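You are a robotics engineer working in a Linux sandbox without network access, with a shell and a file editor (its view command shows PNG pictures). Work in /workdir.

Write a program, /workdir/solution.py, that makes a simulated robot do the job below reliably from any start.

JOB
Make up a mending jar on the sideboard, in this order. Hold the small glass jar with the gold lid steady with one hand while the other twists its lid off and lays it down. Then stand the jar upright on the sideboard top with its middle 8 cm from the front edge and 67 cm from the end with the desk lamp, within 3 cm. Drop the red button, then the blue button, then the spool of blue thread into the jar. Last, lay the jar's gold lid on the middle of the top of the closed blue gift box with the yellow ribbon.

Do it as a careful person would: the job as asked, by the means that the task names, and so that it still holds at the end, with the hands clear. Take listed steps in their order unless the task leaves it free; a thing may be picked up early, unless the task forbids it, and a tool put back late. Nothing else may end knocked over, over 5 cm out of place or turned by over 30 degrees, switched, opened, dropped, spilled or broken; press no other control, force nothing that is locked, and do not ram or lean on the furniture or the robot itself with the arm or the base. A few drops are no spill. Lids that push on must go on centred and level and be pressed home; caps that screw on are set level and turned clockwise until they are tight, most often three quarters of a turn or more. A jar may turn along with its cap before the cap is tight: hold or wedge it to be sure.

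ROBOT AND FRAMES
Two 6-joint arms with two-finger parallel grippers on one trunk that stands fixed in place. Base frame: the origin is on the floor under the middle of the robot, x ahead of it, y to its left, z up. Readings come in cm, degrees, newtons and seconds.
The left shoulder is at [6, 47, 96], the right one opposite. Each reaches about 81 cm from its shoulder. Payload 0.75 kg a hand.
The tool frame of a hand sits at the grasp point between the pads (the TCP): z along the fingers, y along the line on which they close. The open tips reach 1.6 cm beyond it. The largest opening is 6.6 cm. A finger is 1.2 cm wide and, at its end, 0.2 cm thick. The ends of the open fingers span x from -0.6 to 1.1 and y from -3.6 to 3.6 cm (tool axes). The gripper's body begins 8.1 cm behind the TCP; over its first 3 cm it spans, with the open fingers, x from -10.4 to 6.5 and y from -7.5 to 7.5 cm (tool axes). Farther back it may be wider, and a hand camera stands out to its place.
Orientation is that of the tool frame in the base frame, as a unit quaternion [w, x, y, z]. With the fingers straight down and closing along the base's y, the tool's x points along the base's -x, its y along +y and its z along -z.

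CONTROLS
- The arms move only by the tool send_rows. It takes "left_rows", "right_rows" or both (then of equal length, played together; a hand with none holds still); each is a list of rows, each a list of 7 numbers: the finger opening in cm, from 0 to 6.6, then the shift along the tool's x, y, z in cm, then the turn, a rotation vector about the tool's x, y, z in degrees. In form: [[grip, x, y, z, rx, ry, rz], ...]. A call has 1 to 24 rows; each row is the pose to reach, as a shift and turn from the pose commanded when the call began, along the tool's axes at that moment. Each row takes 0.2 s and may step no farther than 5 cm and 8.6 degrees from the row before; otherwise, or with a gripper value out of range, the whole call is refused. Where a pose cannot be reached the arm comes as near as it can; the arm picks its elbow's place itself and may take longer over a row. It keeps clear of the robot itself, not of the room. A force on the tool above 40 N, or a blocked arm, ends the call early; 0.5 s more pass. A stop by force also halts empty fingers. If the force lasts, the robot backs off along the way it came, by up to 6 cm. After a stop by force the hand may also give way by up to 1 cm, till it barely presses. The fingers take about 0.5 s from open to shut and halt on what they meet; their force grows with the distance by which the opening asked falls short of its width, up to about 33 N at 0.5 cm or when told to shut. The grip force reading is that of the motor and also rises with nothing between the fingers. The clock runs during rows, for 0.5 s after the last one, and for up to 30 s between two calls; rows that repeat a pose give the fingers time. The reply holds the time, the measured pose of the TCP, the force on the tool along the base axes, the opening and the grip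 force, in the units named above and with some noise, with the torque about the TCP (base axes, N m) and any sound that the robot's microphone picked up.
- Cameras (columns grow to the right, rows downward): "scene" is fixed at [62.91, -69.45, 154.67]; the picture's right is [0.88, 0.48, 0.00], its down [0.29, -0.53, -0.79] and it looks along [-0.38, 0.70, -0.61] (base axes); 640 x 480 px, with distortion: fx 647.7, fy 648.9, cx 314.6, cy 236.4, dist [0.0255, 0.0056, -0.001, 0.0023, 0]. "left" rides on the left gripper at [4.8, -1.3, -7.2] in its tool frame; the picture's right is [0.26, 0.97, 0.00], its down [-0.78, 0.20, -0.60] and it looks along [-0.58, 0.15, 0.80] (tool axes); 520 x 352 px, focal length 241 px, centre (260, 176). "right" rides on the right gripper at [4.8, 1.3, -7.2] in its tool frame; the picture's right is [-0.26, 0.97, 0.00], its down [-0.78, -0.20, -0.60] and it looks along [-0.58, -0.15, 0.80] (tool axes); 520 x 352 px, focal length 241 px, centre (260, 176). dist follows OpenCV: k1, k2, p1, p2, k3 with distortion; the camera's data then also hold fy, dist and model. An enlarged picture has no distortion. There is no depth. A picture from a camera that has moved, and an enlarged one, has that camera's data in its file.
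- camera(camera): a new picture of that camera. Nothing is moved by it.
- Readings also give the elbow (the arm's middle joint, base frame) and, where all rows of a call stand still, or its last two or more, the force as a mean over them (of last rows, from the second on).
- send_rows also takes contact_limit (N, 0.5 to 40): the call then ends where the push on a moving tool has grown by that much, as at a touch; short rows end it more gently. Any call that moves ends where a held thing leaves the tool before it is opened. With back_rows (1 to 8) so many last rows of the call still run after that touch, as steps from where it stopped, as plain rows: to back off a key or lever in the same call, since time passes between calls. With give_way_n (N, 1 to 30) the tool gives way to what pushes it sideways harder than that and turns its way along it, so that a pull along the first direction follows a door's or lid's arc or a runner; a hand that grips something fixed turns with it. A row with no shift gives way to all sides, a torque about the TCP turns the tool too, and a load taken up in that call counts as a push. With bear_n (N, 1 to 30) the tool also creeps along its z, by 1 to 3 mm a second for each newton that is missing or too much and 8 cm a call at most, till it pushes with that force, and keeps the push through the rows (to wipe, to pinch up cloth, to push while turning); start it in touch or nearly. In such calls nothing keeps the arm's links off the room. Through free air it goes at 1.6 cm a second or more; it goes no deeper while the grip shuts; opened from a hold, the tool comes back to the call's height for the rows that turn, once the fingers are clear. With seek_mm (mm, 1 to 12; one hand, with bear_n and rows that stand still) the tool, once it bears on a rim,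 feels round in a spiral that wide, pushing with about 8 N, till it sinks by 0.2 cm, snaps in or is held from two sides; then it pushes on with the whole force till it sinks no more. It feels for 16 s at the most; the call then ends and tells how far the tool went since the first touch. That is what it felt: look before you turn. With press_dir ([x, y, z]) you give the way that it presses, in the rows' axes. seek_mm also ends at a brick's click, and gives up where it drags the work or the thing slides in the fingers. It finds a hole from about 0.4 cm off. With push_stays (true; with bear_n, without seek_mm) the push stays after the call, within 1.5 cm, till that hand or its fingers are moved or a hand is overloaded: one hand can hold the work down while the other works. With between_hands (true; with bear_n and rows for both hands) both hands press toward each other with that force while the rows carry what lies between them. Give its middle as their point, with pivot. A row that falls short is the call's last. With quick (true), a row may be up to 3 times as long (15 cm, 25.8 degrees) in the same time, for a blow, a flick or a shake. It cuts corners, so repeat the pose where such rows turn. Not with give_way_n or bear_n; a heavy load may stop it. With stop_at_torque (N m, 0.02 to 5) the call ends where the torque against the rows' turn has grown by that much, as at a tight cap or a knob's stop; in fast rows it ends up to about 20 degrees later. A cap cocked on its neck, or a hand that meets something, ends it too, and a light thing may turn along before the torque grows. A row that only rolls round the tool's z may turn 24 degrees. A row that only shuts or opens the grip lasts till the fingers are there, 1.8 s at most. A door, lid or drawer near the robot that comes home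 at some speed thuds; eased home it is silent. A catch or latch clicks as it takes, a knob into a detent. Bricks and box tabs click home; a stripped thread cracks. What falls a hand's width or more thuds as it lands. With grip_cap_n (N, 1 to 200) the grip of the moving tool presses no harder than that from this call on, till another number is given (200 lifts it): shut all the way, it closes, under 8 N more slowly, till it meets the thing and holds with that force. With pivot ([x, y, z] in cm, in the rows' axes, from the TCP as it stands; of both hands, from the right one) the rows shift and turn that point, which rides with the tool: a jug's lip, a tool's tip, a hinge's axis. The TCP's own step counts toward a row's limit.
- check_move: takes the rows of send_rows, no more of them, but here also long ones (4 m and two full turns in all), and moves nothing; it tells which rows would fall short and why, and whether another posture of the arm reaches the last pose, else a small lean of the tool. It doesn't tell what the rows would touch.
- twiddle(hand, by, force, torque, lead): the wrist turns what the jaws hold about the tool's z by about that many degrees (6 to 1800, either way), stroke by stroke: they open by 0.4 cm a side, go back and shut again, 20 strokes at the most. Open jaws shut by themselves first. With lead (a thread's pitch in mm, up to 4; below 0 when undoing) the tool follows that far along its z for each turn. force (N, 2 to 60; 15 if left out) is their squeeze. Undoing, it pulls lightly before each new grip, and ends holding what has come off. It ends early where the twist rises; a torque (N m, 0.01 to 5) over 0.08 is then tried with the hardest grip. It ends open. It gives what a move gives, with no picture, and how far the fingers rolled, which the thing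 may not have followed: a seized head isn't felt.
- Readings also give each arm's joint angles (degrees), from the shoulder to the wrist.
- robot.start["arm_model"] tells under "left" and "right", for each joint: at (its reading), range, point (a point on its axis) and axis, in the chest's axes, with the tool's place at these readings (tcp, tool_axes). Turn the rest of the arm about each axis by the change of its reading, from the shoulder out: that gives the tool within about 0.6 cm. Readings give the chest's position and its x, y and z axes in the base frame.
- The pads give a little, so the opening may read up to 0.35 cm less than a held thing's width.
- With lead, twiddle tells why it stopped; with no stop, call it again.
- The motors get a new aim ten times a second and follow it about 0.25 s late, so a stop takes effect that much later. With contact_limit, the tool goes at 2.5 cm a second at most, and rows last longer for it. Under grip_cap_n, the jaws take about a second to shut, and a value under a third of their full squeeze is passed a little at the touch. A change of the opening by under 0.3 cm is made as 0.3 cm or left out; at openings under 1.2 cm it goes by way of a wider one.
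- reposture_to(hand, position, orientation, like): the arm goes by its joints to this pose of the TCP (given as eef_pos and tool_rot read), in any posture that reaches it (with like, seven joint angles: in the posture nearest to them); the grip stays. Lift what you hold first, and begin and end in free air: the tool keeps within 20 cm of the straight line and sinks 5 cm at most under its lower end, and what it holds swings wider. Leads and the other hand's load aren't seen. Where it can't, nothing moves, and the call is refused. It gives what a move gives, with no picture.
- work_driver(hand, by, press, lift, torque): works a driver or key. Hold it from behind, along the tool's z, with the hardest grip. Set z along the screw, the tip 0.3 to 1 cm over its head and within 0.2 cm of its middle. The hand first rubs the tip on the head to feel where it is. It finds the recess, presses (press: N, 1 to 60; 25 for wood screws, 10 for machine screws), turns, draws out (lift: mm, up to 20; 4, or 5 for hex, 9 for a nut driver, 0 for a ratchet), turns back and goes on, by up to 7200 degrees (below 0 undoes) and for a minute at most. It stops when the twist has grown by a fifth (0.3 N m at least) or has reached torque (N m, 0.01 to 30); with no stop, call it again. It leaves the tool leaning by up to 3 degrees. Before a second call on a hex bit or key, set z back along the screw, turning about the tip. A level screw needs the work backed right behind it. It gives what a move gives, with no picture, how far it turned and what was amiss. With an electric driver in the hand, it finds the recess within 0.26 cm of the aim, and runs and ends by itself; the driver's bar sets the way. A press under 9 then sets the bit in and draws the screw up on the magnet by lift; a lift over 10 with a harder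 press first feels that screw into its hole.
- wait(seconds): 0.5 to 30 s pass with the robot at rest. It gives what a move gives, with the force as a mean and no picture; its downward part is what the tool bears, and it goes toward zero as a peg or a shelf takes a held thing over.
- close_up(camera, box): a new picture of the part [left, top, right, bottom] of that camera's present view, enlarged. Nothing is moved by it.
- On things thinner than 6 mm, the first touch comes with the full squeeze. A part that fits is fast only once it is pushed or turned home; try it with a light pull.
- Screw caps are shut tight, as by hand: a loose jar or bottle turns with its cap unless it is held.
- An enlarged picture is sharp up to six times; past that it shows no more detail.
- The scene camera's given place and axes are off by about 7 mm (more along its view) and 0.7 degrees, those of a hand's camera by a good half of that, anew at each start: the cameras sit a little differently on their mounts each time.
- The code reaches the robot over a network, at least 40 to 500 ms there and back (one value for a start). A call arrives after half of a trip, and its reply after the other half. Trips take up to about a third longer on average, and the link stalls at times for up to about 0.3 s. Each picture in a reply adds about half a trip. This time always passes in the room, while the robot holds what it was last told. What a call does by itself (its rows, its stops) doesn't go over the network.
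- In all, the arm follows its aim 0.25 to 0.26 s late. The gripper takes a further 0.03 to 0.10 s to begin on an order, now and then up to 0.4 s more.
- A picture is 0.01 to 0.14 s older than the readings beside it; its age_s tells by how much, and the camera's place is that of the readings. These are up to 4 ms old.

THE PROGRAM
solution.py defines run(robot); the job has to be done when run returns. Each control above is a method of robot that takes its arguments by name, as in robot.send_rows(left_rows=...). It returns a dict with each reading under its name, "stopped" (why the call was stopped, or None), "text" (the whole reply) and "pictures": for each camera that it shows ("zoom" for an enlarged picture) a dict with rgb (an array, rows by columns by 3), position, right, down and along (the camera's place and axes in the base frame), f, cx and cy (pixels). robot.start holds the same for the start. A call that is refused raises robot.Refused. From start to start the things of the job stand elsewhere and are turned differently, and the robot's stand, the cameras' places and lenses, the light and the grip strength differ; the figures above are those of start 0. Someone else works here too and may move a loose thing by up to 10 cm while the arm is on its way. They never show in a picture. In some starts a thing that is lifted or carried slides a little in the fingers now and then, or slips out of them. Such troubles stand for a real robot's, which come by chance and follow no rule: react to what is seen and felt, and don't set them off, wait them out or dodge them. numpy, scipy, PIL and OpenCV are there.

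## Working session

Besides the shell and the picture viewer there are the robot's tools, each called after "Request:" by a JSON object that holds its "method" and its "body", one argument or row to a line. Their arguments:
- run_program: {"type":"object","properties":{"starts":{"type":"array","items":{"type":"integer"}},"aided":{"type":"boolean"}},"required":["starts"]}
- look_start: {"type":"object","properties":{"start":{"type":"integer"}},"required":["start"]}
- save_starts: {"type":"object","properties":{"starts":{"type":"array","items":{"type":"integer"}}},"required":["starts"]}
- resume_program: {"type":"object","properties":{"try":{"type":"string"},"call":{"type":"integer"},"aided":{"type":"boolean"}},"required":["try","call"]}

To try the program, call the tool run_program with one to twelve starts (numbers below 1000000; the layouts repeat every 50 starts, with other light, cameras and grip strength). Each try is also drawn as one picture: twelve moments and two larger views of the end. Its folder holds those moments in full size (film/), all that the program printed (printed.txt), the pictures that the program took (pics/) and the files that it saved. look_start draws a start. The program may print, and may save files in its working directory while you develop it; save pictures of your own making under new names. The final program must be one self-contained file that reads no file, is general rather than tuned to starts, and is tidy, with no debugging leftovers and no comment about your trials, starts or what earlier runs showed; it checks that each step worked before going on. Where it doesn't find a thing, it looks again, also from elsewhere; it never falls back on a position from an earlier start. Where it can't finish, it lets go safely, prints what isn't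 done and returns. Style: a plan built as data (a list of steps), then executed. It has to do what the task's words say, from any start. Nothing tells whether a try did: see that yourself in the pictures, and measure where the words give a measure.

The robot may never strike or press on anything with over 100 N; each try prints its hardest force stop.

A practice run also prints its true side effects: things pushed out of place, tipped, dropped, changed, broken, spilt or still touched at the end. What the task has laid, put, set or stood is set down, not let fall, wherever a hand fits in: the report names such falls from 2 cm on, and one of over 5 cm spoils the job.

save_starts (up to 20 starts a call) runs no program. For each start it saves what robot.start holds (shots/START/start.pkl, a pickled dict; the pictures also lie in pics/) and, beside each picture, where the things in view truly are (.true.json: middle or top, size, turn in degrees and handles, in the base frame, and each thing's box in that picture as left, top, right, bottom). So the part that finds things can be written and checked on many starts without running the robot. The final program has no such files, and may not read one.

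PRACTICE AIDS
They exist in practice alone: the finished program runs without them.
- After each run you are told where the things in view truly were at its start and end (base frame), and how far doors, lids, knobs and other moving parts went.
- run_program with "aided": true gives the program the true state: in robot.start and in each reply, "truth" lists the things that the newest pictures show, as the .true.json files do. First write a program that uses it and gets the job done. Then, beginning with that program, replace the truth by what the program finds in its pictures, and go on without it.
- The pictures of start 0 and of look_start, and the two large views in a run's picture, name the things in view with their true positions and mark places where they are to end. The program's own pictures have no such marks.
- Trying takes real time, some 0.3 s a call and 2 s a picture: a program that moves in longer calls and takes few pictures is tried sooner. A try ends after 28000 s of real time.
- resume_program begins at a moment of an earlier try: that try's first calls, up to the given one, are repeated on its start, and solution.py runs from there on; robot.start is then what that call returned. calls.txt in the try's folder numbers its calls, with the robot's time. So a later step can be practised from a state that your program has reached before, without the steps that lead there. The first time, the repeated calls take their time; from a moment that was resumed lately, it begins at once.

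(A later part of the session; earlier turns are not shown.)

```bash
cd /workdir; cat src/p3_vision.py src/p4_room.py
```

```text
# ---------------------------------------------------------------- pictures

def camera_pose(picture):
    return pose_of(picture["position"],
                   np.column_stack([picture["right"], picture["down"], picture["along"]]))


def sample(image, pixels):
    """An image's values between its pixels; 0 outside."""
    flat = np.clip(pixels.reshape(-1, 2) - 0.5, -9, 9999).astype(np.float32)
    rows = np.pad(flat, ((0, 512 - len(flat) % 512), (0, 0))).reshape(-1, 512, 2)
    values = cv2.remap(image, rows, None, cv2.INTER_LINEAR).reshape(-1, *image.shape[2:])
    return values[:len(flat)].reshape(pixels.shape[:-1] + image.shape[2:])


class FixedCamera:
    def __init__(self):
        self.mount = np.zeros(6)
        self.errors = [(self.mount, (0.5, 0.5, 0.9, 0.5, 0.5, 0.5))]


class View:
    """A picture without distortion, and where it was taken from. `owner` carries the camera."""

    def __init__(self, picture, owner):
        self.owner, self.stated = owner, camera_pose(picture)
        self.rgb, self.focal = picture["rgb"], picture["f"]
        self.centre = np.array([picture["cx"], picture["cy"]])
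        if "dist" in picture:
            x, y = self.centre - 0.5
            lens, plain = (np.array([[self.focal, 0, x], [0, f, y], [0, 0, 1]])
                           for f in (picture["fy"], self.focal))
            self.rgb = cv2.undistort(self.rgb, lens, np.array(picture["dist"]), None, plain)
        self.on_hand = isinstance(owner, Arm)
        if self.on_hand:
            fine = owner.solve(self.stated @ inverse(owner.tool_to_camera))
            self.joints, self.width = owner.joints if fine is None else fine, owner.width

    @property
    def tool(self):
        return self.owner.forward(self.joints + self.owner.offsets)

    @property
    def pose(self):
        return self.tool @ self.owner.camera if self.on_hand else self.stated @ nudge(self.owner.mount)

    def project(self, points, camera=None):
        local = carry(inverse(self.pose if camera is None else camera), points)
        return local[..., :2] / np.maximum(local[..., 2:], 0.3) * self.focal + self.centre

    def scale(self, point):
        """Pixels to the centimetre at a point."""
        return self.focal / norm(self.pose[:3, 3] - point)

    @cached_property
    def smooth(self):
        return cv2.GaussianBlur(self.rgb.astype(np.float32) / 255, (0, 0), 0.7)

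    @cached_property
    def colours(self):
        """For each colour of the job, how much each pixel is of it, from 0 to 1."""
        hue, vivid, bright = cv2.split(cv2.cvtColor(self.smooth, cv2.COLOR_RGB2HSV))
        hue = (hue + 60) % 360 - 60

        def band(low, high):
            return ramp(hue, low, 4) * (1 - ramp(hue, high, 4))

        wood = band(0, 33) * ramp(vivid, 0.19, 0.08) * (1 - ramp(vivid, 0.58, 0.08))
        usual = np.median(bright[wood > 0.9]) if np.sum(wood > 0.9) > 500 else 0.35
        found = {
            "wood": wood * ramp(bright, 0.1, 0.06),
            "red": band(-15, 13) * ramp(vivid, 0.53, 0.1) * ramp(bright, 0.2, 0.1),
            "blue": band(200, 227) * ramp(vivid, 0.35, 0.12) * ramp(bright, 0.1, 0.08),
            "stain": band(227, 300) * ramp(vivid, 0.12, 0.1),
            "gold": band(34, 55) * ramp(vivid, 0.46, 0.1) * ramp(bright, 0.22, 0.1),
            "goldish": band(34, 58) * ramp(vivid, 0.33, 0.3) * ramp(bright, 0.12, 0.08),
            "white": (1 - ramp(vivid, 0.27, 0.1)) * ramp(bright, min(1.4 * usual, 0.7), 0.12),
        }
        found["blue or white"] = np.maximum(found["blue"], found["white"])
        found["no wood"] = 1 - found["wood"]
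        found["bare"] = np.maximum(found["wood"], found["stain"])
        found["blue or gold"] = np.maximum(found["blue"], found["gold"])
        found["gold or glare"] = np.maximum(found["gold"], ramp(bright, 0.85, 0.1))
        found["no gold"] = 1 - found["gold"]
        return found

    def clear(self, hiders=()):
        """1 where neither the hand's own fingers nor the convex `hiders` cover the picture."""
        covers = [self.project(corners) for corners in hiders]
        if self.on_hand:
            covers += [self.project(finger(self.width, side, 0.07), self.owner.camera)
                       for side in (-1, 1)]
        mask = self.rgb.any(axis=2).astype(np.float32)
        for pixels in covers:
            cv2.fillConvexPoly(mask, cv2.convexHull(np.clip(pixels, -2e4, 2e4).astype(np.int32)), 0)
        return mask


def find_edges(image, member, pixels, normals, reach):
    """Along each normal, the place within `reach` pixels where `member` ends, and how clearly."""
    steps = np.arange(-reach - 4, reach + 4.1, 0.5)
    rays = pixels[:, None] + normals[:, None] * steps[:, None]
    belongs, values = sample(member, rays), sample(image, rays).reshape(*rays.shape[:2], -1)
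    drop = belongs[:, :-8] - belongs[:, 8:]
    slope = norm(values[:, 5:-3] - values[:, 3:-5])
    rows = np.arange(len(pixels))[:, None]
    best = np.argmax((drop * slope)[:, 4:-4], 1)[:, None] + 4
    window = best + np.arange(-4, 5)
    weights = slope[rows, window] ** 3 + 1e-12
    offsets = np.sum(weights * steps[window + 4], 1) / weights.sum(1)
    return pixels + normals * offsets[:, None], drop[rows, best][:, 0]


def find_mount(views):
    """Find where a hand's camera truly sits, from the open fingers' edges in its pictures.

    Returns a function that gives the edges' misfit in pixels.
    """
    view, arm = views[0], views[0].owner
    light = np.mean([np.log(each.smooth[..., 0] + 0.03) for each in views], axis=0)
    points, normals = [], []
    for side in (-1, 1):
        corners = finger(view.width, side)[:8]
        pixels = view.project(corners, arm.camera)
        for one, other, last, count in ((3, 7, 0.8, 14), (0, 2, 0.9, 8), (0, 4, 0.8, 14)):
            shares = np.linspace(0.1, last, count)[:, None]
            points.append(corners[one] + shares * (corners[other] - corners[one]))
            normal = (pixels[other] - pixels[one])[::-1] * [1, -1]
            normal *= np.sign(normal @ (pixels[one] - pixels.mean(0))) / norm(normal)
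            normals.append(np.tile(normal, (count, 1)))
    points, normals = np.concatenate(points), np.concatenate(normals)
    inside = np.ones_like(light)

    def in_picture(pixels, margin):
        return sample(inside, pixels + margin * normals) * sample(inside, pixels - margin * normals) > 0.99

    blurred = cv2.GaussianBlur(light, (0, 0), 2)
    for step, count, margin in ((0.15, 10, 6), (0.05, 3, 3)):
        shifts = step * (np.indices([2 * count + 1] * 3).reshape(3, -1).T - count)
        pixels = view.project(carry(inverse(arm.camera), points) - shifts[:, None], np.eye(4))
        contrast = sample(blurred, pixels + margin * normals) - sample(blurred, pixels - margin * normals)
        score = np.sum(np.clip(contrast, -0.4, 0.4) * in_picture(pixels, margin), axis=1)
        arm.mount[:3] += shifts[score.argmax()]

    def misfit():
        return np.sum((view.project(points, arm.camera) - found) * normals, axis=1)[good]

    for reach in (5, 3):
        pixels = view.project(points, arm.camera)
        found, drop = find_edges(light, -light, pixels, normals, reach)
        good = (drop > 0.2) & in_picture(pixels, reach + 5)
        adjust(arm.errors[1:], misfit, 1.0)
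    return misfit


# ---------------------------------------------------------------- finding things

@dataclass
class Shape:
    """What a thing looks like, in a frame at the middle of its foot."""
    colour: str
    parts: list  # the corners of its convex parts
    marks: list  # (colour, points that show it)
    radius: float
    height: float
    low: float = 0.0  # where the part that shows begins

    @property
    def middle(self):
        return UP * (self.low + self.height) / 2


def button_shape(colour):
    return Shape(colour, [disc(BUTTON_R, 0, BUTTON_H, 0.1)], [(colour, ring(1.0, BUTTON_H, 10))],
                 BUTTON_R, BUTTON_H)


def lid_shape(low, high):
    marks = [("gold", ring(2.3, high - 0.2, 16)), ("gold or glare", ring(1.0, high - 0.5, 6))]
    return Shape("goldish", [disc(LID_R, low, high, 0.1)], marks, LID_R, high, low)


SHAPES = {
    "red button": button_shape("red"),
    "blue button": button_shape("blue"),
    "spool": Shape("blue or white",
                   [disc(SPOOL_R, 0, 0.4), disc(1.22, 0.3, SPOOL_H - 0.3), disc(SPOOL_R, SPOOL_H - 0.4, SPOOL_H)],
                   [("white", ring(0.9, SPOOL_H, 10)), ("blue", ring(0.5, 1.0, 6))], SPOOL_R, SPOOL_H),
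    "lid": lid_shape(0, LID_H),
    "closed jar": lid_shape(COLLAR_Z, CLOSED_JAR_H),
    "jar": Shape("goldish", [disc(COLLAR_R, COLLAR_Z, COLLAR_Z + 0.3, 0.1)],
                 [("gold", ring(2.37, COLLAR_Z + 0.2, 24)), ("no gold", ring(1.0, COLLAR_Z, 6))],
                 COLLAR_R, COLLAR_Z + 0.3, COLLAR_Z),
    "gift box": Shape("blue",
                      [block((-6.55, -6.55, 0), (6.55, 6.55, 7.2), 0.1),
                       block((-GIFT_HALF, -GIFT_HALF, 7.1), (GIFT_HALF, GIFT_HALF, GIFT_H), 0.2)],
                      [("blue or gold", np.r_[ring(6.3, GIFT_H, 16), ring(6.0, 0.7, 16)]),
                       ("blue", ring(5.5, GIFT_H, 8)[1::2]), ("gold", ring(0.3, BOW_H - 1, 4))],
                      GIFT_HALF * 1.42, GIFT_H),
    "cash box": Shape("no wood", [block((-8.3, -12.35, 0), (8.3, 12.35, 8.25), 0.85)], [], 15.0, 8.25),
}


def likeness(view, shape, places, axes, hiders):
    """How much the picture looks as if the thing stood at each of these places, up to 1."""
    camera, clear = view.pose, view.clear(hiders)
    colour, points = shape.marks[0]
    near = cv2.dilate(view.colours[colour] * clear, np.ones((9, 9)))
    hints = sample(near, view.project(places[:, None] + points[::4] @ axes.T, camera)).mean(1)
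    likely = np.flatnonzero(hints > 0.4)
    inside = np.ones(len(likely))
    for colour, points in shape.marks:
        pixels = view.project(places[likely, None] + points @ axes.T, camera)
        seen = np.maximum(sample(clear, pixels).mean(1), 0.7)
        inside = np.minimum(inside, sample(view.colours[colour] * clear, pixels).mean(1) / seen)
    middle = places[likely] + axes @ shape.middle
    sight = middle - camera[:3, 3]
    sight /= norm(sight)[:, None]
    across = np.cross(sight, axes @ [1e-3, 0, 1])
    tall = shape.radius * np.abs(sight @ axes[:, 2]) + (shape.height - shape.low) / 2 * norm(across) + 0.55
    wide = shape.radius + 0.45
    across /= norm(across)[:, None]
    halo = ring(1, 0, 16)
    around = (middle[:, None] + wide * halo[:, :1] * across[:, None]
              + (tall[:, None] * np.cross(sight, across))[:, None] * halo[:, 1:2])
    spill = view.colours[{"blue": "blue or white", "goldish": "gold"}.get(shape.colour, shape.colour)] * clear
    score = np.zeros(len(places))
    score[likely] = inside - sample(spill, view.project(around, camera)).mean(1)
    return np.maximum(score, 0)


def search(views, shape, middle, reach, hiders=(), axes=np.eye(3)):
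    """The place within `reach` of `middle`, at its height, that looks most like the thing.

    Also returns the sum of its likeness in the views.
    """
    steps = np.arange(-reach, reach, max(0.3, shape.radius / 12))
    places = grid(middle[0] + steps, middle[1] + steps, middle[2]).reshape(-1, 3)
    score = sum(likeness(view, shape, places, axes, hiders) for view in views)
    best = places[score.argmax()]
    peak = (score >= 0.92 * score.max()) & (norm(places - best) < shape.radius)
    return places[peak].mean(0), score.max()


@dataclass
class Outline:
    """Points on a thing's outline: in its own frame, as found in a view, and the normals there."""
    view: View
    points: np.ndarray
    pixels: np.ndarray
    normals: np.ndarray
    share: float  # of the whole outline

    def misfit(self, pose, camera=None):
        pixels = self.view.project(carry(pose, self.points), camera)
        return np.sum((pixels - self.pixels) * self.normals, axis=1)

    def support(self, pose):
        """The share of the whole outline that bears a pose out."""
        return self.share * np.sum(np.abs(self.misfit(pose)) < 1.5) / max(len(self.points), 1)


def silhouette(view, parts, pose):
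    """Evenly spread points on the joint outline of convex parts, their pixels and outward normals."""
    camera = view.pose
    corners = [np.clip(view.project(carry(pose, part), camera), -2e4, 2e4) for part in parts]
    orders = [cv2.convexHull(pixels.astype(np.float32), returnPoints=False)[:, 0] for pixels in corners]
    hulls = [pixels[order].astype(np.float32) for pixels, order in zip(corners, orders)]
    found = []
    for part, order, hull in zip(parts, orders, hulls):
        edges = np.roll(hull, -1, axis=0) - hull
        ends = np.r_[0, np.cumsum(norm(edges))]
        count = int(np.clip(ends[-1] / 3, 12, 60))
        at = (np.arange(count) + 0.5) * ends[-1] / count
        points = np.column_stack([np.interp(at, ends, part[np.r_[order, order[0]], k]) for k in range(3)])
        edge = edges[np.searchsorted(ends, at) - 1]
        pixels = view.project(carry(pose, points), camera)
        free = [all(other is hull or cv2.pointPolygonTest(other, pixel, False) < 0 for other in hulls)
                for pixel in pixels]
        found.append(np.c_[points, pixels, edge[:, ::-1] * [1, -1] / (norm(edge)[:, None] + 1e-9)][free])
    return np.split(np.concatenate(found), [3, 5], axis=1)


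def trace(view, shape, pose, reach, hiders=()):
    """The thing's outline in a view, looked for within `reach` cm of where `pose` puts it."""
    points, pixels, normals = silhouette(view, shape.parts, pose)
    reach = round(float(np.clip(reach * view.scale(pose[:3, 3]), 2, 40)))
    found, drop = find_edges(view.smooth, view.colours[shape.colour], pixels, normals, reach)
    clear = view.clear(hiders)
    good = (drop > 0.5) & (sample(clear, found + 3 * normals) * sample(clear, found) > 0.99)
    return Outline(view, points[good], found[good], normals[good], good.mean())


def fit(views, shape, pose, leeway, reach=0.6, hiders=(), frame=None):
    """The pose that fits the thing's outline best, and the share of the outline that bears it out.

    `leeway` is how far `pose` may be off along and about each axis of the base, or of `frame`.
    """
    change = np.zeros(6)
    cameras = [view.pose for view in views]

    def misfits():
        now = moved(pose, change, frame)
        return [outline.misfit(now, camera) for outline, camera in zip(outlines, cameras)]

    for narrowing in (1, 0.5, 0.25, 0.1):
        outlines = [trace(view, shape, moved(pose, change, frame), reach * narrowing, hiders)
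                    for view in views]
        adjust([(change, leeway)], lambda: np.concatenate(misfits()), 0.8 + 4 * narrowing)
    pose = moved(pose, change, frame)
    return pose, max(outline.support(pose) for outline in outlines)


# ---------------------------------------------------------------- keeping clear

@dataclass
class Solid:
    """A box, or a cylinder about z, between two corners given in a frame."""
    frame: np.ndarray
    low: tuple
    high: tuple
    round: bool = False

    def distance(self, points):
        low, high = np.array(self.low), np.array(self.high)
        local = np.abs(carry(inverse(self.frame), points) - (low + high) / 2)
        half = (high - low) / 2
        if self.round:
            beyond = np.stack([norm(local[..., :2]) - half[0], local[..., 2] - half[2]], axis=-1)
        else:
            beyond = local - half
        return norm(np.maximum(beyond, 0)) + np.minimum(beyond.max(-1), 0)

    def skin(self, spacing):
        """Points spread over its faces."""
        if self.round:
            heights = np.linspace(self.low[2], self.high[2], int(self.high[2] / spacing) + 2)
            return carry(self.frame, np.concatenate([ring(self.high[0], z, 12) for z in heights]))
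        axes = [np.linspace(a, b, int((b - a) / spacing) + 2) for a, b in zip(self.low, self.high)]
        points = np.stack(np.meshgrid(*axes), axis=-1).reshape(-1, 3)
        return carry(self.frame, points[np.any((points == self.low) | (points == self.high), axis=1)])


CYLINDERS = {"red button": (BUTTON_R, BUTTON_H), "blue button": (BUTTON_R, BUTTON_H),
             "spool": (SPOOL_R, SPOOL_H), "lid": (LID_R, LID_H), "jar": (JAR_R, JAR_H),
             "closed jar": (JAR_R, CLOSED_JAR_H)}
BOW = (-0.8, -4.7, GIFT_H), (0.8, 4.7, BOW_H)
BOXES = {
    "gift box": [((-6.55, -6.55, 0), (6.55, 6.55, 7.1)), BOW,
                 ((-GIFT_HALF, -GIFT_HALF, 7.1), (GIFT_HALF, GIFT_HALF, GIFT_H))],
    "cash box": [((-8.2, -12.2, 0), (8.2, 12.2, 8.2)), ((-0.8, -5.5, 8.2), (0.8, 5.5, 9.4)),
                 ((-12.0, -0.3, 2.6), (-8.2, 0.3, 4.7)), ((-8.9, -3.2, 5.4), (-8.2, 3.2, 6.8))],
    "till": [((-16.5, -17, 0), (16.5, 17, 15)), ((-2, -17, 15), (16.5, 17, 21))],
    "corner": [((0, -22, 0), (42, 0, 50)), ((42, -140, -80), (60, 0, 100))],  # lamp and wall
}
ROBOT_PLATE = Solid(np.eye(4), (-30, -65, 70), (20, 65, 83.5))


def solids_of(name, pose):
    if name in CYLINDERS:
        radius, height = CYLINDERS[name]
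        return [Solid(pose, (-radius, -radius, 0), (radius, radius, height), round=True)]
    return [Solid(pose, low, high) for low, high in BOXES[name]]


def body_solids(arm, pose):
    """A gripper's rail, wrist and two cameras."""
    return [Solid(pose, (-2.7, -7.5, -10.7), (2.2, 7.5, -8.1)),
            Solid(pose, (-2.5, -2.5, -23), (2.5, 2.5, -10.7)),
            Solid(pose @ arm.tool_to_camera, (-0.8, -0.8, -1.6), (0.8, 0.8, 0)),
            Solid(pose @ pose_of((-8.45, 0, -10.5), about_y(25)), (-2.3, -2.5, -2.6), (2.3, 2.5, 0))]


def finger_slices(opening):
    """The corners of cuts through both fingers, from the tips back."""
    slices = []
    for side in (-1, 1):
        sections = finger(opening, side).reshape(-1, 4, 3)
        slices.append([one + share * (other - one) for one, other in zip(sections, sections[1:])
                       for share in (0, 0.2, 0.45, 0.7)])
    return np.array(slices)


def hand_solids(arm):
    """A hand where it is now."""
    cuts = finger_slices(arm.width)
    pieces = [side[k:k + 3].reshape(-1, 3) for side in cuts for k in range(0, len(side) - 1, 2)]
    return body_solids(arm, arm.pose) + [Solid(arm.pose, each.min(0), each.max(0)) for each in pieces]


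def load_solids(arm, pose):
    """What a hand at a pose holds."""
    return solids_of(arm.holds, pose @ arm.held_at) if arm.holds else []


def hand_points(arm, *openings):
    """Points spread over a hand with its fingers at these openings, in tool axes."""
    cuts = np.concatenate([finger_slices(opening) for opening in openings])
    return np.concatenate([cuts.reshape(-1, 3), cuts[:, :, 1::2].mean(2).reshape(-1, 3)]
                          + [solid.skin(1.8) for solid in body_solids(arm, np.eye(4))])


def clearance(poses, points, solids):
    """For each tool pose, how far the points stay from the solids, and the hand from the top."""
    poses = np.array(poses)
    placed = points @ poses[:, :3, :3].transpose(0, 2, 1) + poses[:, None, :3, 3]
    least = np.minimum(placed[:, points[:, 2] < -3.5, 2].min(1) - TOP_Z, 5.0)
    for solid in solids:
        near = solid.distance(poses[:, :3, 3] - 9 * poses[:, :3, 2]) < 21
        if near.any():
            least[near] = np.minimum(least[near], solid.distance(placed[near]).min(1))
    return least
```

```bash
cd /workdir; cat src/p5_survey.py src/p6_job.py
```

```text
# ---------------------------------------------------------------- the survey

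# Where each hand looks in the survey: the spot from the gift box, and its heading, lean and roll.
SURVEY = {
    "left": [((-8, 30), 45, 25, 0), ((10, -3), -40, 10, 60), ((6, -6), 0, 5, -35),
             ((-6, -10), 40, 25, 0), ((-2, -16), -30, 15, 30), ((-8, -22), 0, 25, 0)],
    "right": [((-6, -22), -40, 20, 0), ((-4, -8), 0, 30, 0), ((-8, -12), 30, 25, 35),
              ((2, -12), -15, 30, -35), ((-8, -20), 0, 5, 0)],
}
SURVEY_HEIGHT = 108.0
MAP_STEP = 0.25
LANDMARKS = {"gift box": TOP_Z, "closed jar": TOP_Z + BOW_H, "red button": TOP_Z, "spool": TOP_Z}


def roughly_calibrate(views, things):
    """Correct the arms and cameras so that the things' middles agree in all views."""
    changes = {name: np.zeros(6) for name in things}
    for reach, tolerance in ((9, 4), (3, 1)):
        sightings = []
        for view in views:
            for name, pose in things.items():
                shape = SHAPES[name]
                place, score = search([view], shape, pose[:3, 3] + changes[name][:3], reach)
                if score > 0.6:
                    sightings.append((view, name, view.project(place + shape.middle)))

        def misfits():
            cameras = {view: view.pose for view in views}
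            return np.ravel([view.project(things[name][:3, 3] + changes[name][:3]
                                          + SHAPES[name].middle, cameras[view]) - pixel
                             for view, name, pixel in sightings]) / 3

        owners = list(dict.fromkeys(view.owner for view in views))
        adjust([owner.errors[0] for owner in owners]
               + [(change, (3, 3, 0, 0, 0, 0)) for change in changes.values()], misfits, tolerance)
    return {name: moved(pose, changes[name]) for name, pose in things.items()}


def finely_calibrate(views, things, finger_misfits):
    """Correct the arms and cameras so that the things' outlines agree in all views."""
    changes = {name: np.zeros(6) for name in things}
    unknowns = [(change, (2, 2, 0.3 * (name == "closed jar"), 0, 0, 10 * (name == "gift box")))
                for name, change in changes.items()]
    for owner in dict.fromkeys(view.owner for view in views):
        unknowns += owner.errors

    def misfits():
        cameras = {view: view.pose for view in views}
        poses = {name: moved(pose, changes[name]) for name, pose in things.items()}
        return np.concatenate([outline.misfit(poses[name], cameras[outline.view]) / 2
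                               for name, outline in outlines] + [each() for each in finger_misfits])

    for reach, tolerance in ((0.9, 1.5), (0.5, 0.7), (0.3, 0.4)):
        outlines = [(name, trace(view, SHAPES[name], moved(pose, changes[name]), reach))
                    for name, pose in things.items() for view in views]
        outlines = [(name, outline) for name, outline in outlines if outline.share > 0.2]
        adjust(unknowns, misfits, tolerance)
    return {name: moved(pose, changes[name]) for name, pose in things.items()}


def top_view(views, frame, xs, ys, image_of, hiders=()):
    """Each view's image spread out on the sideboard top over a grid; NaN where it is not seen."""
    points = carry(frame, grid(xs, ys, 0))
    layers = []
    for view in views:
        pixels = view.project(points)
        clear = cv2.erode(view.clear(hiders), np.ones((5, 5)), borderValue=0)
        layers.append(np.where(sample(clear, pixels) > 0.99, sample(image_of(view), pixels), np.nan))
    return np.array(layers)


def find_border(views, frame, xs, ys, yaws):
    """The line across a frame's x at which the wooden top begins, and how clear it is.

    The line is given as that frame, turned by one of `yaws` and moved onto the line.
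    """
    step = xs[1] - xs[0]
    inward = round(1.0 / step)
    best = 0.0, frame
    for yaw in yaws:
        turned = frame @ pose_of(axes=about_z(yaw))
        light = top_view(views, turned, xs, ys, lambda view: np.log(view.smooth[..., 1] + 0.03))
        wood = top_view(views, turned, xs, ys, lambda view: view.colours["wood"])
        change = np.minimum(np.abs(np.gradient(light, step, axis=1)), 0.6)
        seen = np.isfinite(change) & (np.roll(wood, -inward, axis=1) > 0.5)
        strength = np.where(seen, change, 0).sum((0, 2)) / (seen.sum((0, 2)) + len(ys))
        strength = np.convolve(strength, np.hanning(inward + 2) / np.hanning(inward + 2).sum(), "same")
        if strength.max() > best[0]:
            best = strength.max(), turned @ pose_of((xs[strength.argmax()], 0, 0))
    return best[1], best[0]


def find_corner(views, inside):
    """The frame at the top's front corner by the lamp: x toward the back, y away from the top."""
    front, clear = find_border(views, pose_of(inside), np.arange(-40, -6, 0.2), np.arange(-40, 40, 2.0),
                               np.arange(-10, 10.1, 1.0))
    front, clear = find_border(views, front, np.arange(-2, 3, 0.1), np.arange(-40, 40, 1.0),
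                               np.arange(-1, 1.1, 0.25))
    end, also = find_border(views, front @ pose_of(axes=about_z(-90)), np.arange(-90, -15, 0.1),
                            np.arange(1, 25, 0.5), [0])
    return end @ pose_of(axes=about_z(90)), min(clear, also)


def bare_map(views, corner, hiders):
    """Places on the top, in the corner's frame, and how surely each has been seen to be bare."""
    xs, ys = np.arange(-2, 44, MAP_STEP), np.arange(-140, 0, MAP_STEP)
    layers = top_view(views, corner, xs, ys, lambda view: view.colours["bare"], hiders)
    barest = np.sort(np.nan_to_num(layers), axis=0)[-3:].sum(0)
    return grid(xs, ys, 0), (barest / np.clip(np.isfinite(layers).sum(0), 1, 3)).astype(np.float32)


def find_footprint(places, bare, depth, width, sides):
    """The middle of a covered patch of that size with bare wood before it and at its `sides`."""
    rows, columns, rim = (round(size / MAP_STEP) for size in (depth, width, 1.5))
    pattern = np.zeros((rows + 2 * rim, columns + 2 * rim), np.float32)
    pattern[rim:-rim, rim:-rim] = -2.0 / (rows * columns)
    pattern[:rim, rim:-rim] = 1.0 / (rim * columns)
    for side in sides:
        pattern[rim:-rim, slice(-rim, None) if side > 0 else slice(rim)] = 1.0 / (rim * rows * len(sides))
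    score = cv2.filter2D(bare, -1, pattern, borderType=cv2.BORDER_CONSTANT) / 2
    score[places[..., 0] + depth / 2 > TOP_DEPTH] = 0
    return places[np.unravel_index(score.argmax(), score.shape)], score.max()


# ---------------------------------------------------------------- what the robot knows and can do

class Workplace:
    """The robot, and what it has seen of the sideboard."""

    def __init__(self, robot):
        self.robot = robot
        self.left, self.right = Arm(robot, "left", self.lose), Arm(robot, "right", self.lose)
        self.left.other, self.right.other = self.right, self.left
        self.scene = FixedCamera()
        self.things = {}  # by name, the pose of the middle of its foot
        self.astray = {}  # by name, where a thing was when it got lost
        self.places = self.bare = None  # the map of the top

    @property
    def arms(self):
        return self.left, self.right

    def lose(self, name, place):
        self.things.pop(name, None)
        self.astray[name] = place

    def look(self, owner):
        name = "scene" if owner is self.scene else owner.side
        if owner is not self.scene:
            owner.rest()
        return View(self.robot.camera(camera=name)["pictures"][name], owner)

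    def standing(self, but=None):
        """The solids of all that stands about, but for one thing."""
        if "corner" not in self.things:
            return [ROBOT_PLATE, Solid(np.eye(4), (22, -90, 0), (90, 90, TOP_Z + 22))]
        return [ROBOT_PLATE] + [solid for name, pose in self.things.items() if name != but
                                for solid in solids_of(name, pose)]

    def ways(self, arm, target):
        """Ways to a pose, as lists of joint angles, from the most direct to the highest."""
        start, end = arm.true_joints, arm.posture(target)
        if end is None:
            return

        def across(first, last):
            pose = arm.forward(last)
            straight = arm.line(first, pose, 2.0)
            if straight and np.abs(np.diff([first] + straight + [last], axis=0)).max() < 9:
                if gap(arm.forward(first), pose)[0] < 40:
                    yield straight
            yield arm.arc(first, last)

        yield from across(start, end)
        low = min(arm.pose[2, 3], target[2, 3])
        detours = product((0, 6, 12), (0, 9, 18), (0, 1.5, 3, 5, 8, 12, 17, 23, 30))
        for back, short, rise in sorted(detours, key=sum)[1:]:
            high = [arm.drawn_in(shifted(pose, UP * max(min(low + rise, 118) - pose[2, 3], 0)), 57.5)
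                    for pose in (backed(arm.pose, back), backed(target, short))]
            up, down = arm.line(start, high[0], 2.0), arm.line(end, high[1], 2.0)
            if up and down:
                yield from (up + way + down[-2::-1] + [end] for way in across(up[-1], down[-1]))

    def room_along(self, arm, poses):
        """How much room the hand and its load have at each of these poses."""
        points = np.concatenate([hand_points(arm, max(arm.width, arm.grip))]
                                + [solid.skin(1.8) for solid in load_solids(arm, np.eye(4))])
        solids = self.standing() + hand_solids(arm.other) + load_solids(arm.other, arm.other.pose)
        lowest = np.min([carry(pose, points)[:, 2] for pose in poses], axis=1)
        return np.minimum(clearance(poses, points, solids), lowest - TOP_Z)

    def lift(self, arm, start):
        """Raise a hand a little from a pose: straight up, unless there is more room on a slant."""
        ways = np.concatenate([[2 * UP], ring(0.7, 2, 12), ring(1.6, 2, 12), ring(3, 2, 12), ring(4.5, 2, 12)])
        ways = np.array([way for way in ways if arm.posture(shifted(start, way), 2) is not None] or [0 * UP])
        shares = np.array([0.25, 0.5, 0.75, 1])
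        rooms = self.room_along(arm, [shifted(start, share * way) for way in ways for share in shares])
        lack = np.maximum(1.5 * shares - rooms.reshape(-1, len(shares)), 0)
        best = np.argmin(np.sum(lack**2, axis=1) + 0.03 * norm(ways))
        D('lift', ways[best], lack[best])
        arm.settle(shifted(start, ways[best]), 0.7, within=0.5)

    def travel(self, arm, target):
        """Take a hand through free air to a pose."""
        options = []
        for way in self.ways(arm, target):
            poses = [arm.pose] + [arm.forward(joints) for joints in way]
            room = self.room_along(arm, poses)
            along = np.r_[0, np.cumsum([np.dot(gap(*pair), (1, 0.2)) for pair in zip(poses, poses[1:])])]
            wanted = np.minimum(room[0] + 0.1 * along, room[-1] + 0.1 * (along[-1] - along))
            spare = np.min(room - np.minimum(wanted, 1.8 if arm.holds else 2.5))
            options.append((spare, way, room.min() - min(room[0], room[-1], 0.8)))
            if spare > -0.3:
                break
        spare, way, worst = max(options, key=lambda option: option[0], default=(0, None, -1))
        D('travel', arm.side, target[:3, 3], len(options), round(spare, 1), round(worst, 1), way and way[-1].round())
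        if worst < -0.3:
            self.lift(arm, arm.pose)
            raise Trouble(f"the {arm.side} hand finds no free way")
        arm.follow(way)

    def park(self, arm):
        heading = 55 * arm.sign
        home = pose_of(arm.shoulder + about_z(heading) @ [18, 0, 18], pointing(heading, 0))
        if gap(arm.pose, home)[0] > 4:
            self.travel(arm, home)

    def view_of(self, arm, spot, swing, lean, roll, height=SURVEY_HEIGHT):
        """Take a hand's camera to where it sees a spot clear of the fingers, and look."""
        axes = pointing(arm.heading_to(spot) + swing, lean, roll)
        camera = pose_of(axes=axes) @ arm.camera
        sight = camera[:3, :3] @ [0, -0.33, 1]
        position = spot + sight * (height + camera[2, 3] - spot[2]) / sight[2] - camera[:3, 3]
        self.travel(arm, arm.drawn_in(pose_of(position, axes)))
        return self.look(arm)

    def hiders(self, name):
        """The corners of things that could be taken for this one, or are held before it."""
        alike = ("gift box", "spool") if name == "blue button" else ()
        poses = {other: self.things[other] for other in alike if other in self.things}
        poses.update({arm.holds: arm.pose @ arm.held_at for arm in self.arms if arm.holds not in (None, name)})
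        return [carry(pose, np.concatenate(SHAPES[other].parts)) for other, pose in poses.items()]

    def map_known_things(self):
        """Count the top as bare under what is known, so that the map shows only unknown things."""
        places = carry(self.things["corner"], self.places + 0.2 * UP)
        for name in set(self.things) - {"corner"}:
            self.bare[solids_of(name, self.things[name])[0].distance(places) < 1] = 1

    def look_round(self):
        """Pictures of the sideboard from many sides, and about where the gift box stands."""
        views = [View(self.robot.start["pictures"][name], owner)
                 for name, owner in (("left", self.left), ("right", self.right), ("scene", self.scene))]
        for arm in self.arms:
            out = (arm.pose[:3, 3] - arm.shoulder) * [1, 1, 0]
            arm.move(shifted(arm.pose, out * (16 / norm(out) - 1) + UP), 3)
            self.park(arm)
        views.append(self.look(self.scene))
        ahead = np.array([45.0, 0.0, TOP_Z])
        place, score = search(views[2:], SHAPES["gift box"], ahead, 45)
        middle = place if score > 0.5 else ahead
        for arm in self.arms:
            for spot, *posture in SURVEY[arm.side]:
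                views.append(self.view_of(arm, middle + (*spot, 0), *posture))
            self.park(arm)
        return views, middle

    def find_things(self, views, middle):
        """Find the things of the job, and from them how far the arms and cameras are off."""
        finger_misfits = [find_mount([view for view in views if view.owner is arm]) for arm in self.arms]
        landmarks = {}
        for name, height in LANDMARKS.items():
            for some in ([view for view in views if not view.on_hand], views):
                place, score = search(some, SHAPES[name], np.r_[middle[:2], height], 45)
                if score > 0.6:
                    landmarks[name] = pose_of(place)
                    break
        if "gift box" not in landmarks:
            raise Trouble("the gift box is nowhere to be seen")
        self.things, self.astray = roughly_calibrate(views, landmarks), {}
        for name in (*LANDMARKS, "blue button"):
            level = np.r_[middle[:2], LANDMARKS.get(name, TOP_Z)]
            place, score = search(views, SHAPES[name], level, 45, self.hiders(name))
            D(name, place, round(score, 1))
            if score > 1.2:
                self.things[name] = pose_of(place)
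            elif name != "gift box":
                self.lose(name, middle)
        self.things = finely_calibrate(views, self.things, finger_misfits)
        D('calib', self.left.offsets, self.left.mount, self.right.offsets, self.right.mount)

    def map_top(self, views):
        """Find the top's corner, which parts of the top are bare, and the big things on it."""
        corner, clear = find_corner(views, self.things["gift box"][:3, 3])
        if clear < 0.1:
            raise Trouble("the sideboard's edges are not to be seen")
        hiders = [carry(pose, block(solid.low, solid.high))
                  for name, pose in self.things.items() for solid in solids_of(name, pose)]
        self.things["corner"] = corner
        self.places, self.bare = bare_map(views, corner, hiders)
        self.map_known_things()
        for name, size, sides in (("cash box", (16.2, 24.2), (-1, 1)), ("till", (33, 34), (1,))):
            place, score = find_footprint(self.places, self.bare, *size, sides)
            D(name, score)
            if score > 0.45:
                self.things[name] = corner @ pose_of(place)
                self.map_known_things()
        if "cash box" in self.things:
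            self.things["cash box"], _ = fit(views, SHAPES["cash box"], self.things["cash box"],
                                             (1, 1, 0, 0, 0, 2), 1.5)
        D({name: (pose[:3, 3], turn_of(pose)[2].round(1)) for name, pose in self.things.items()}, clear)
```

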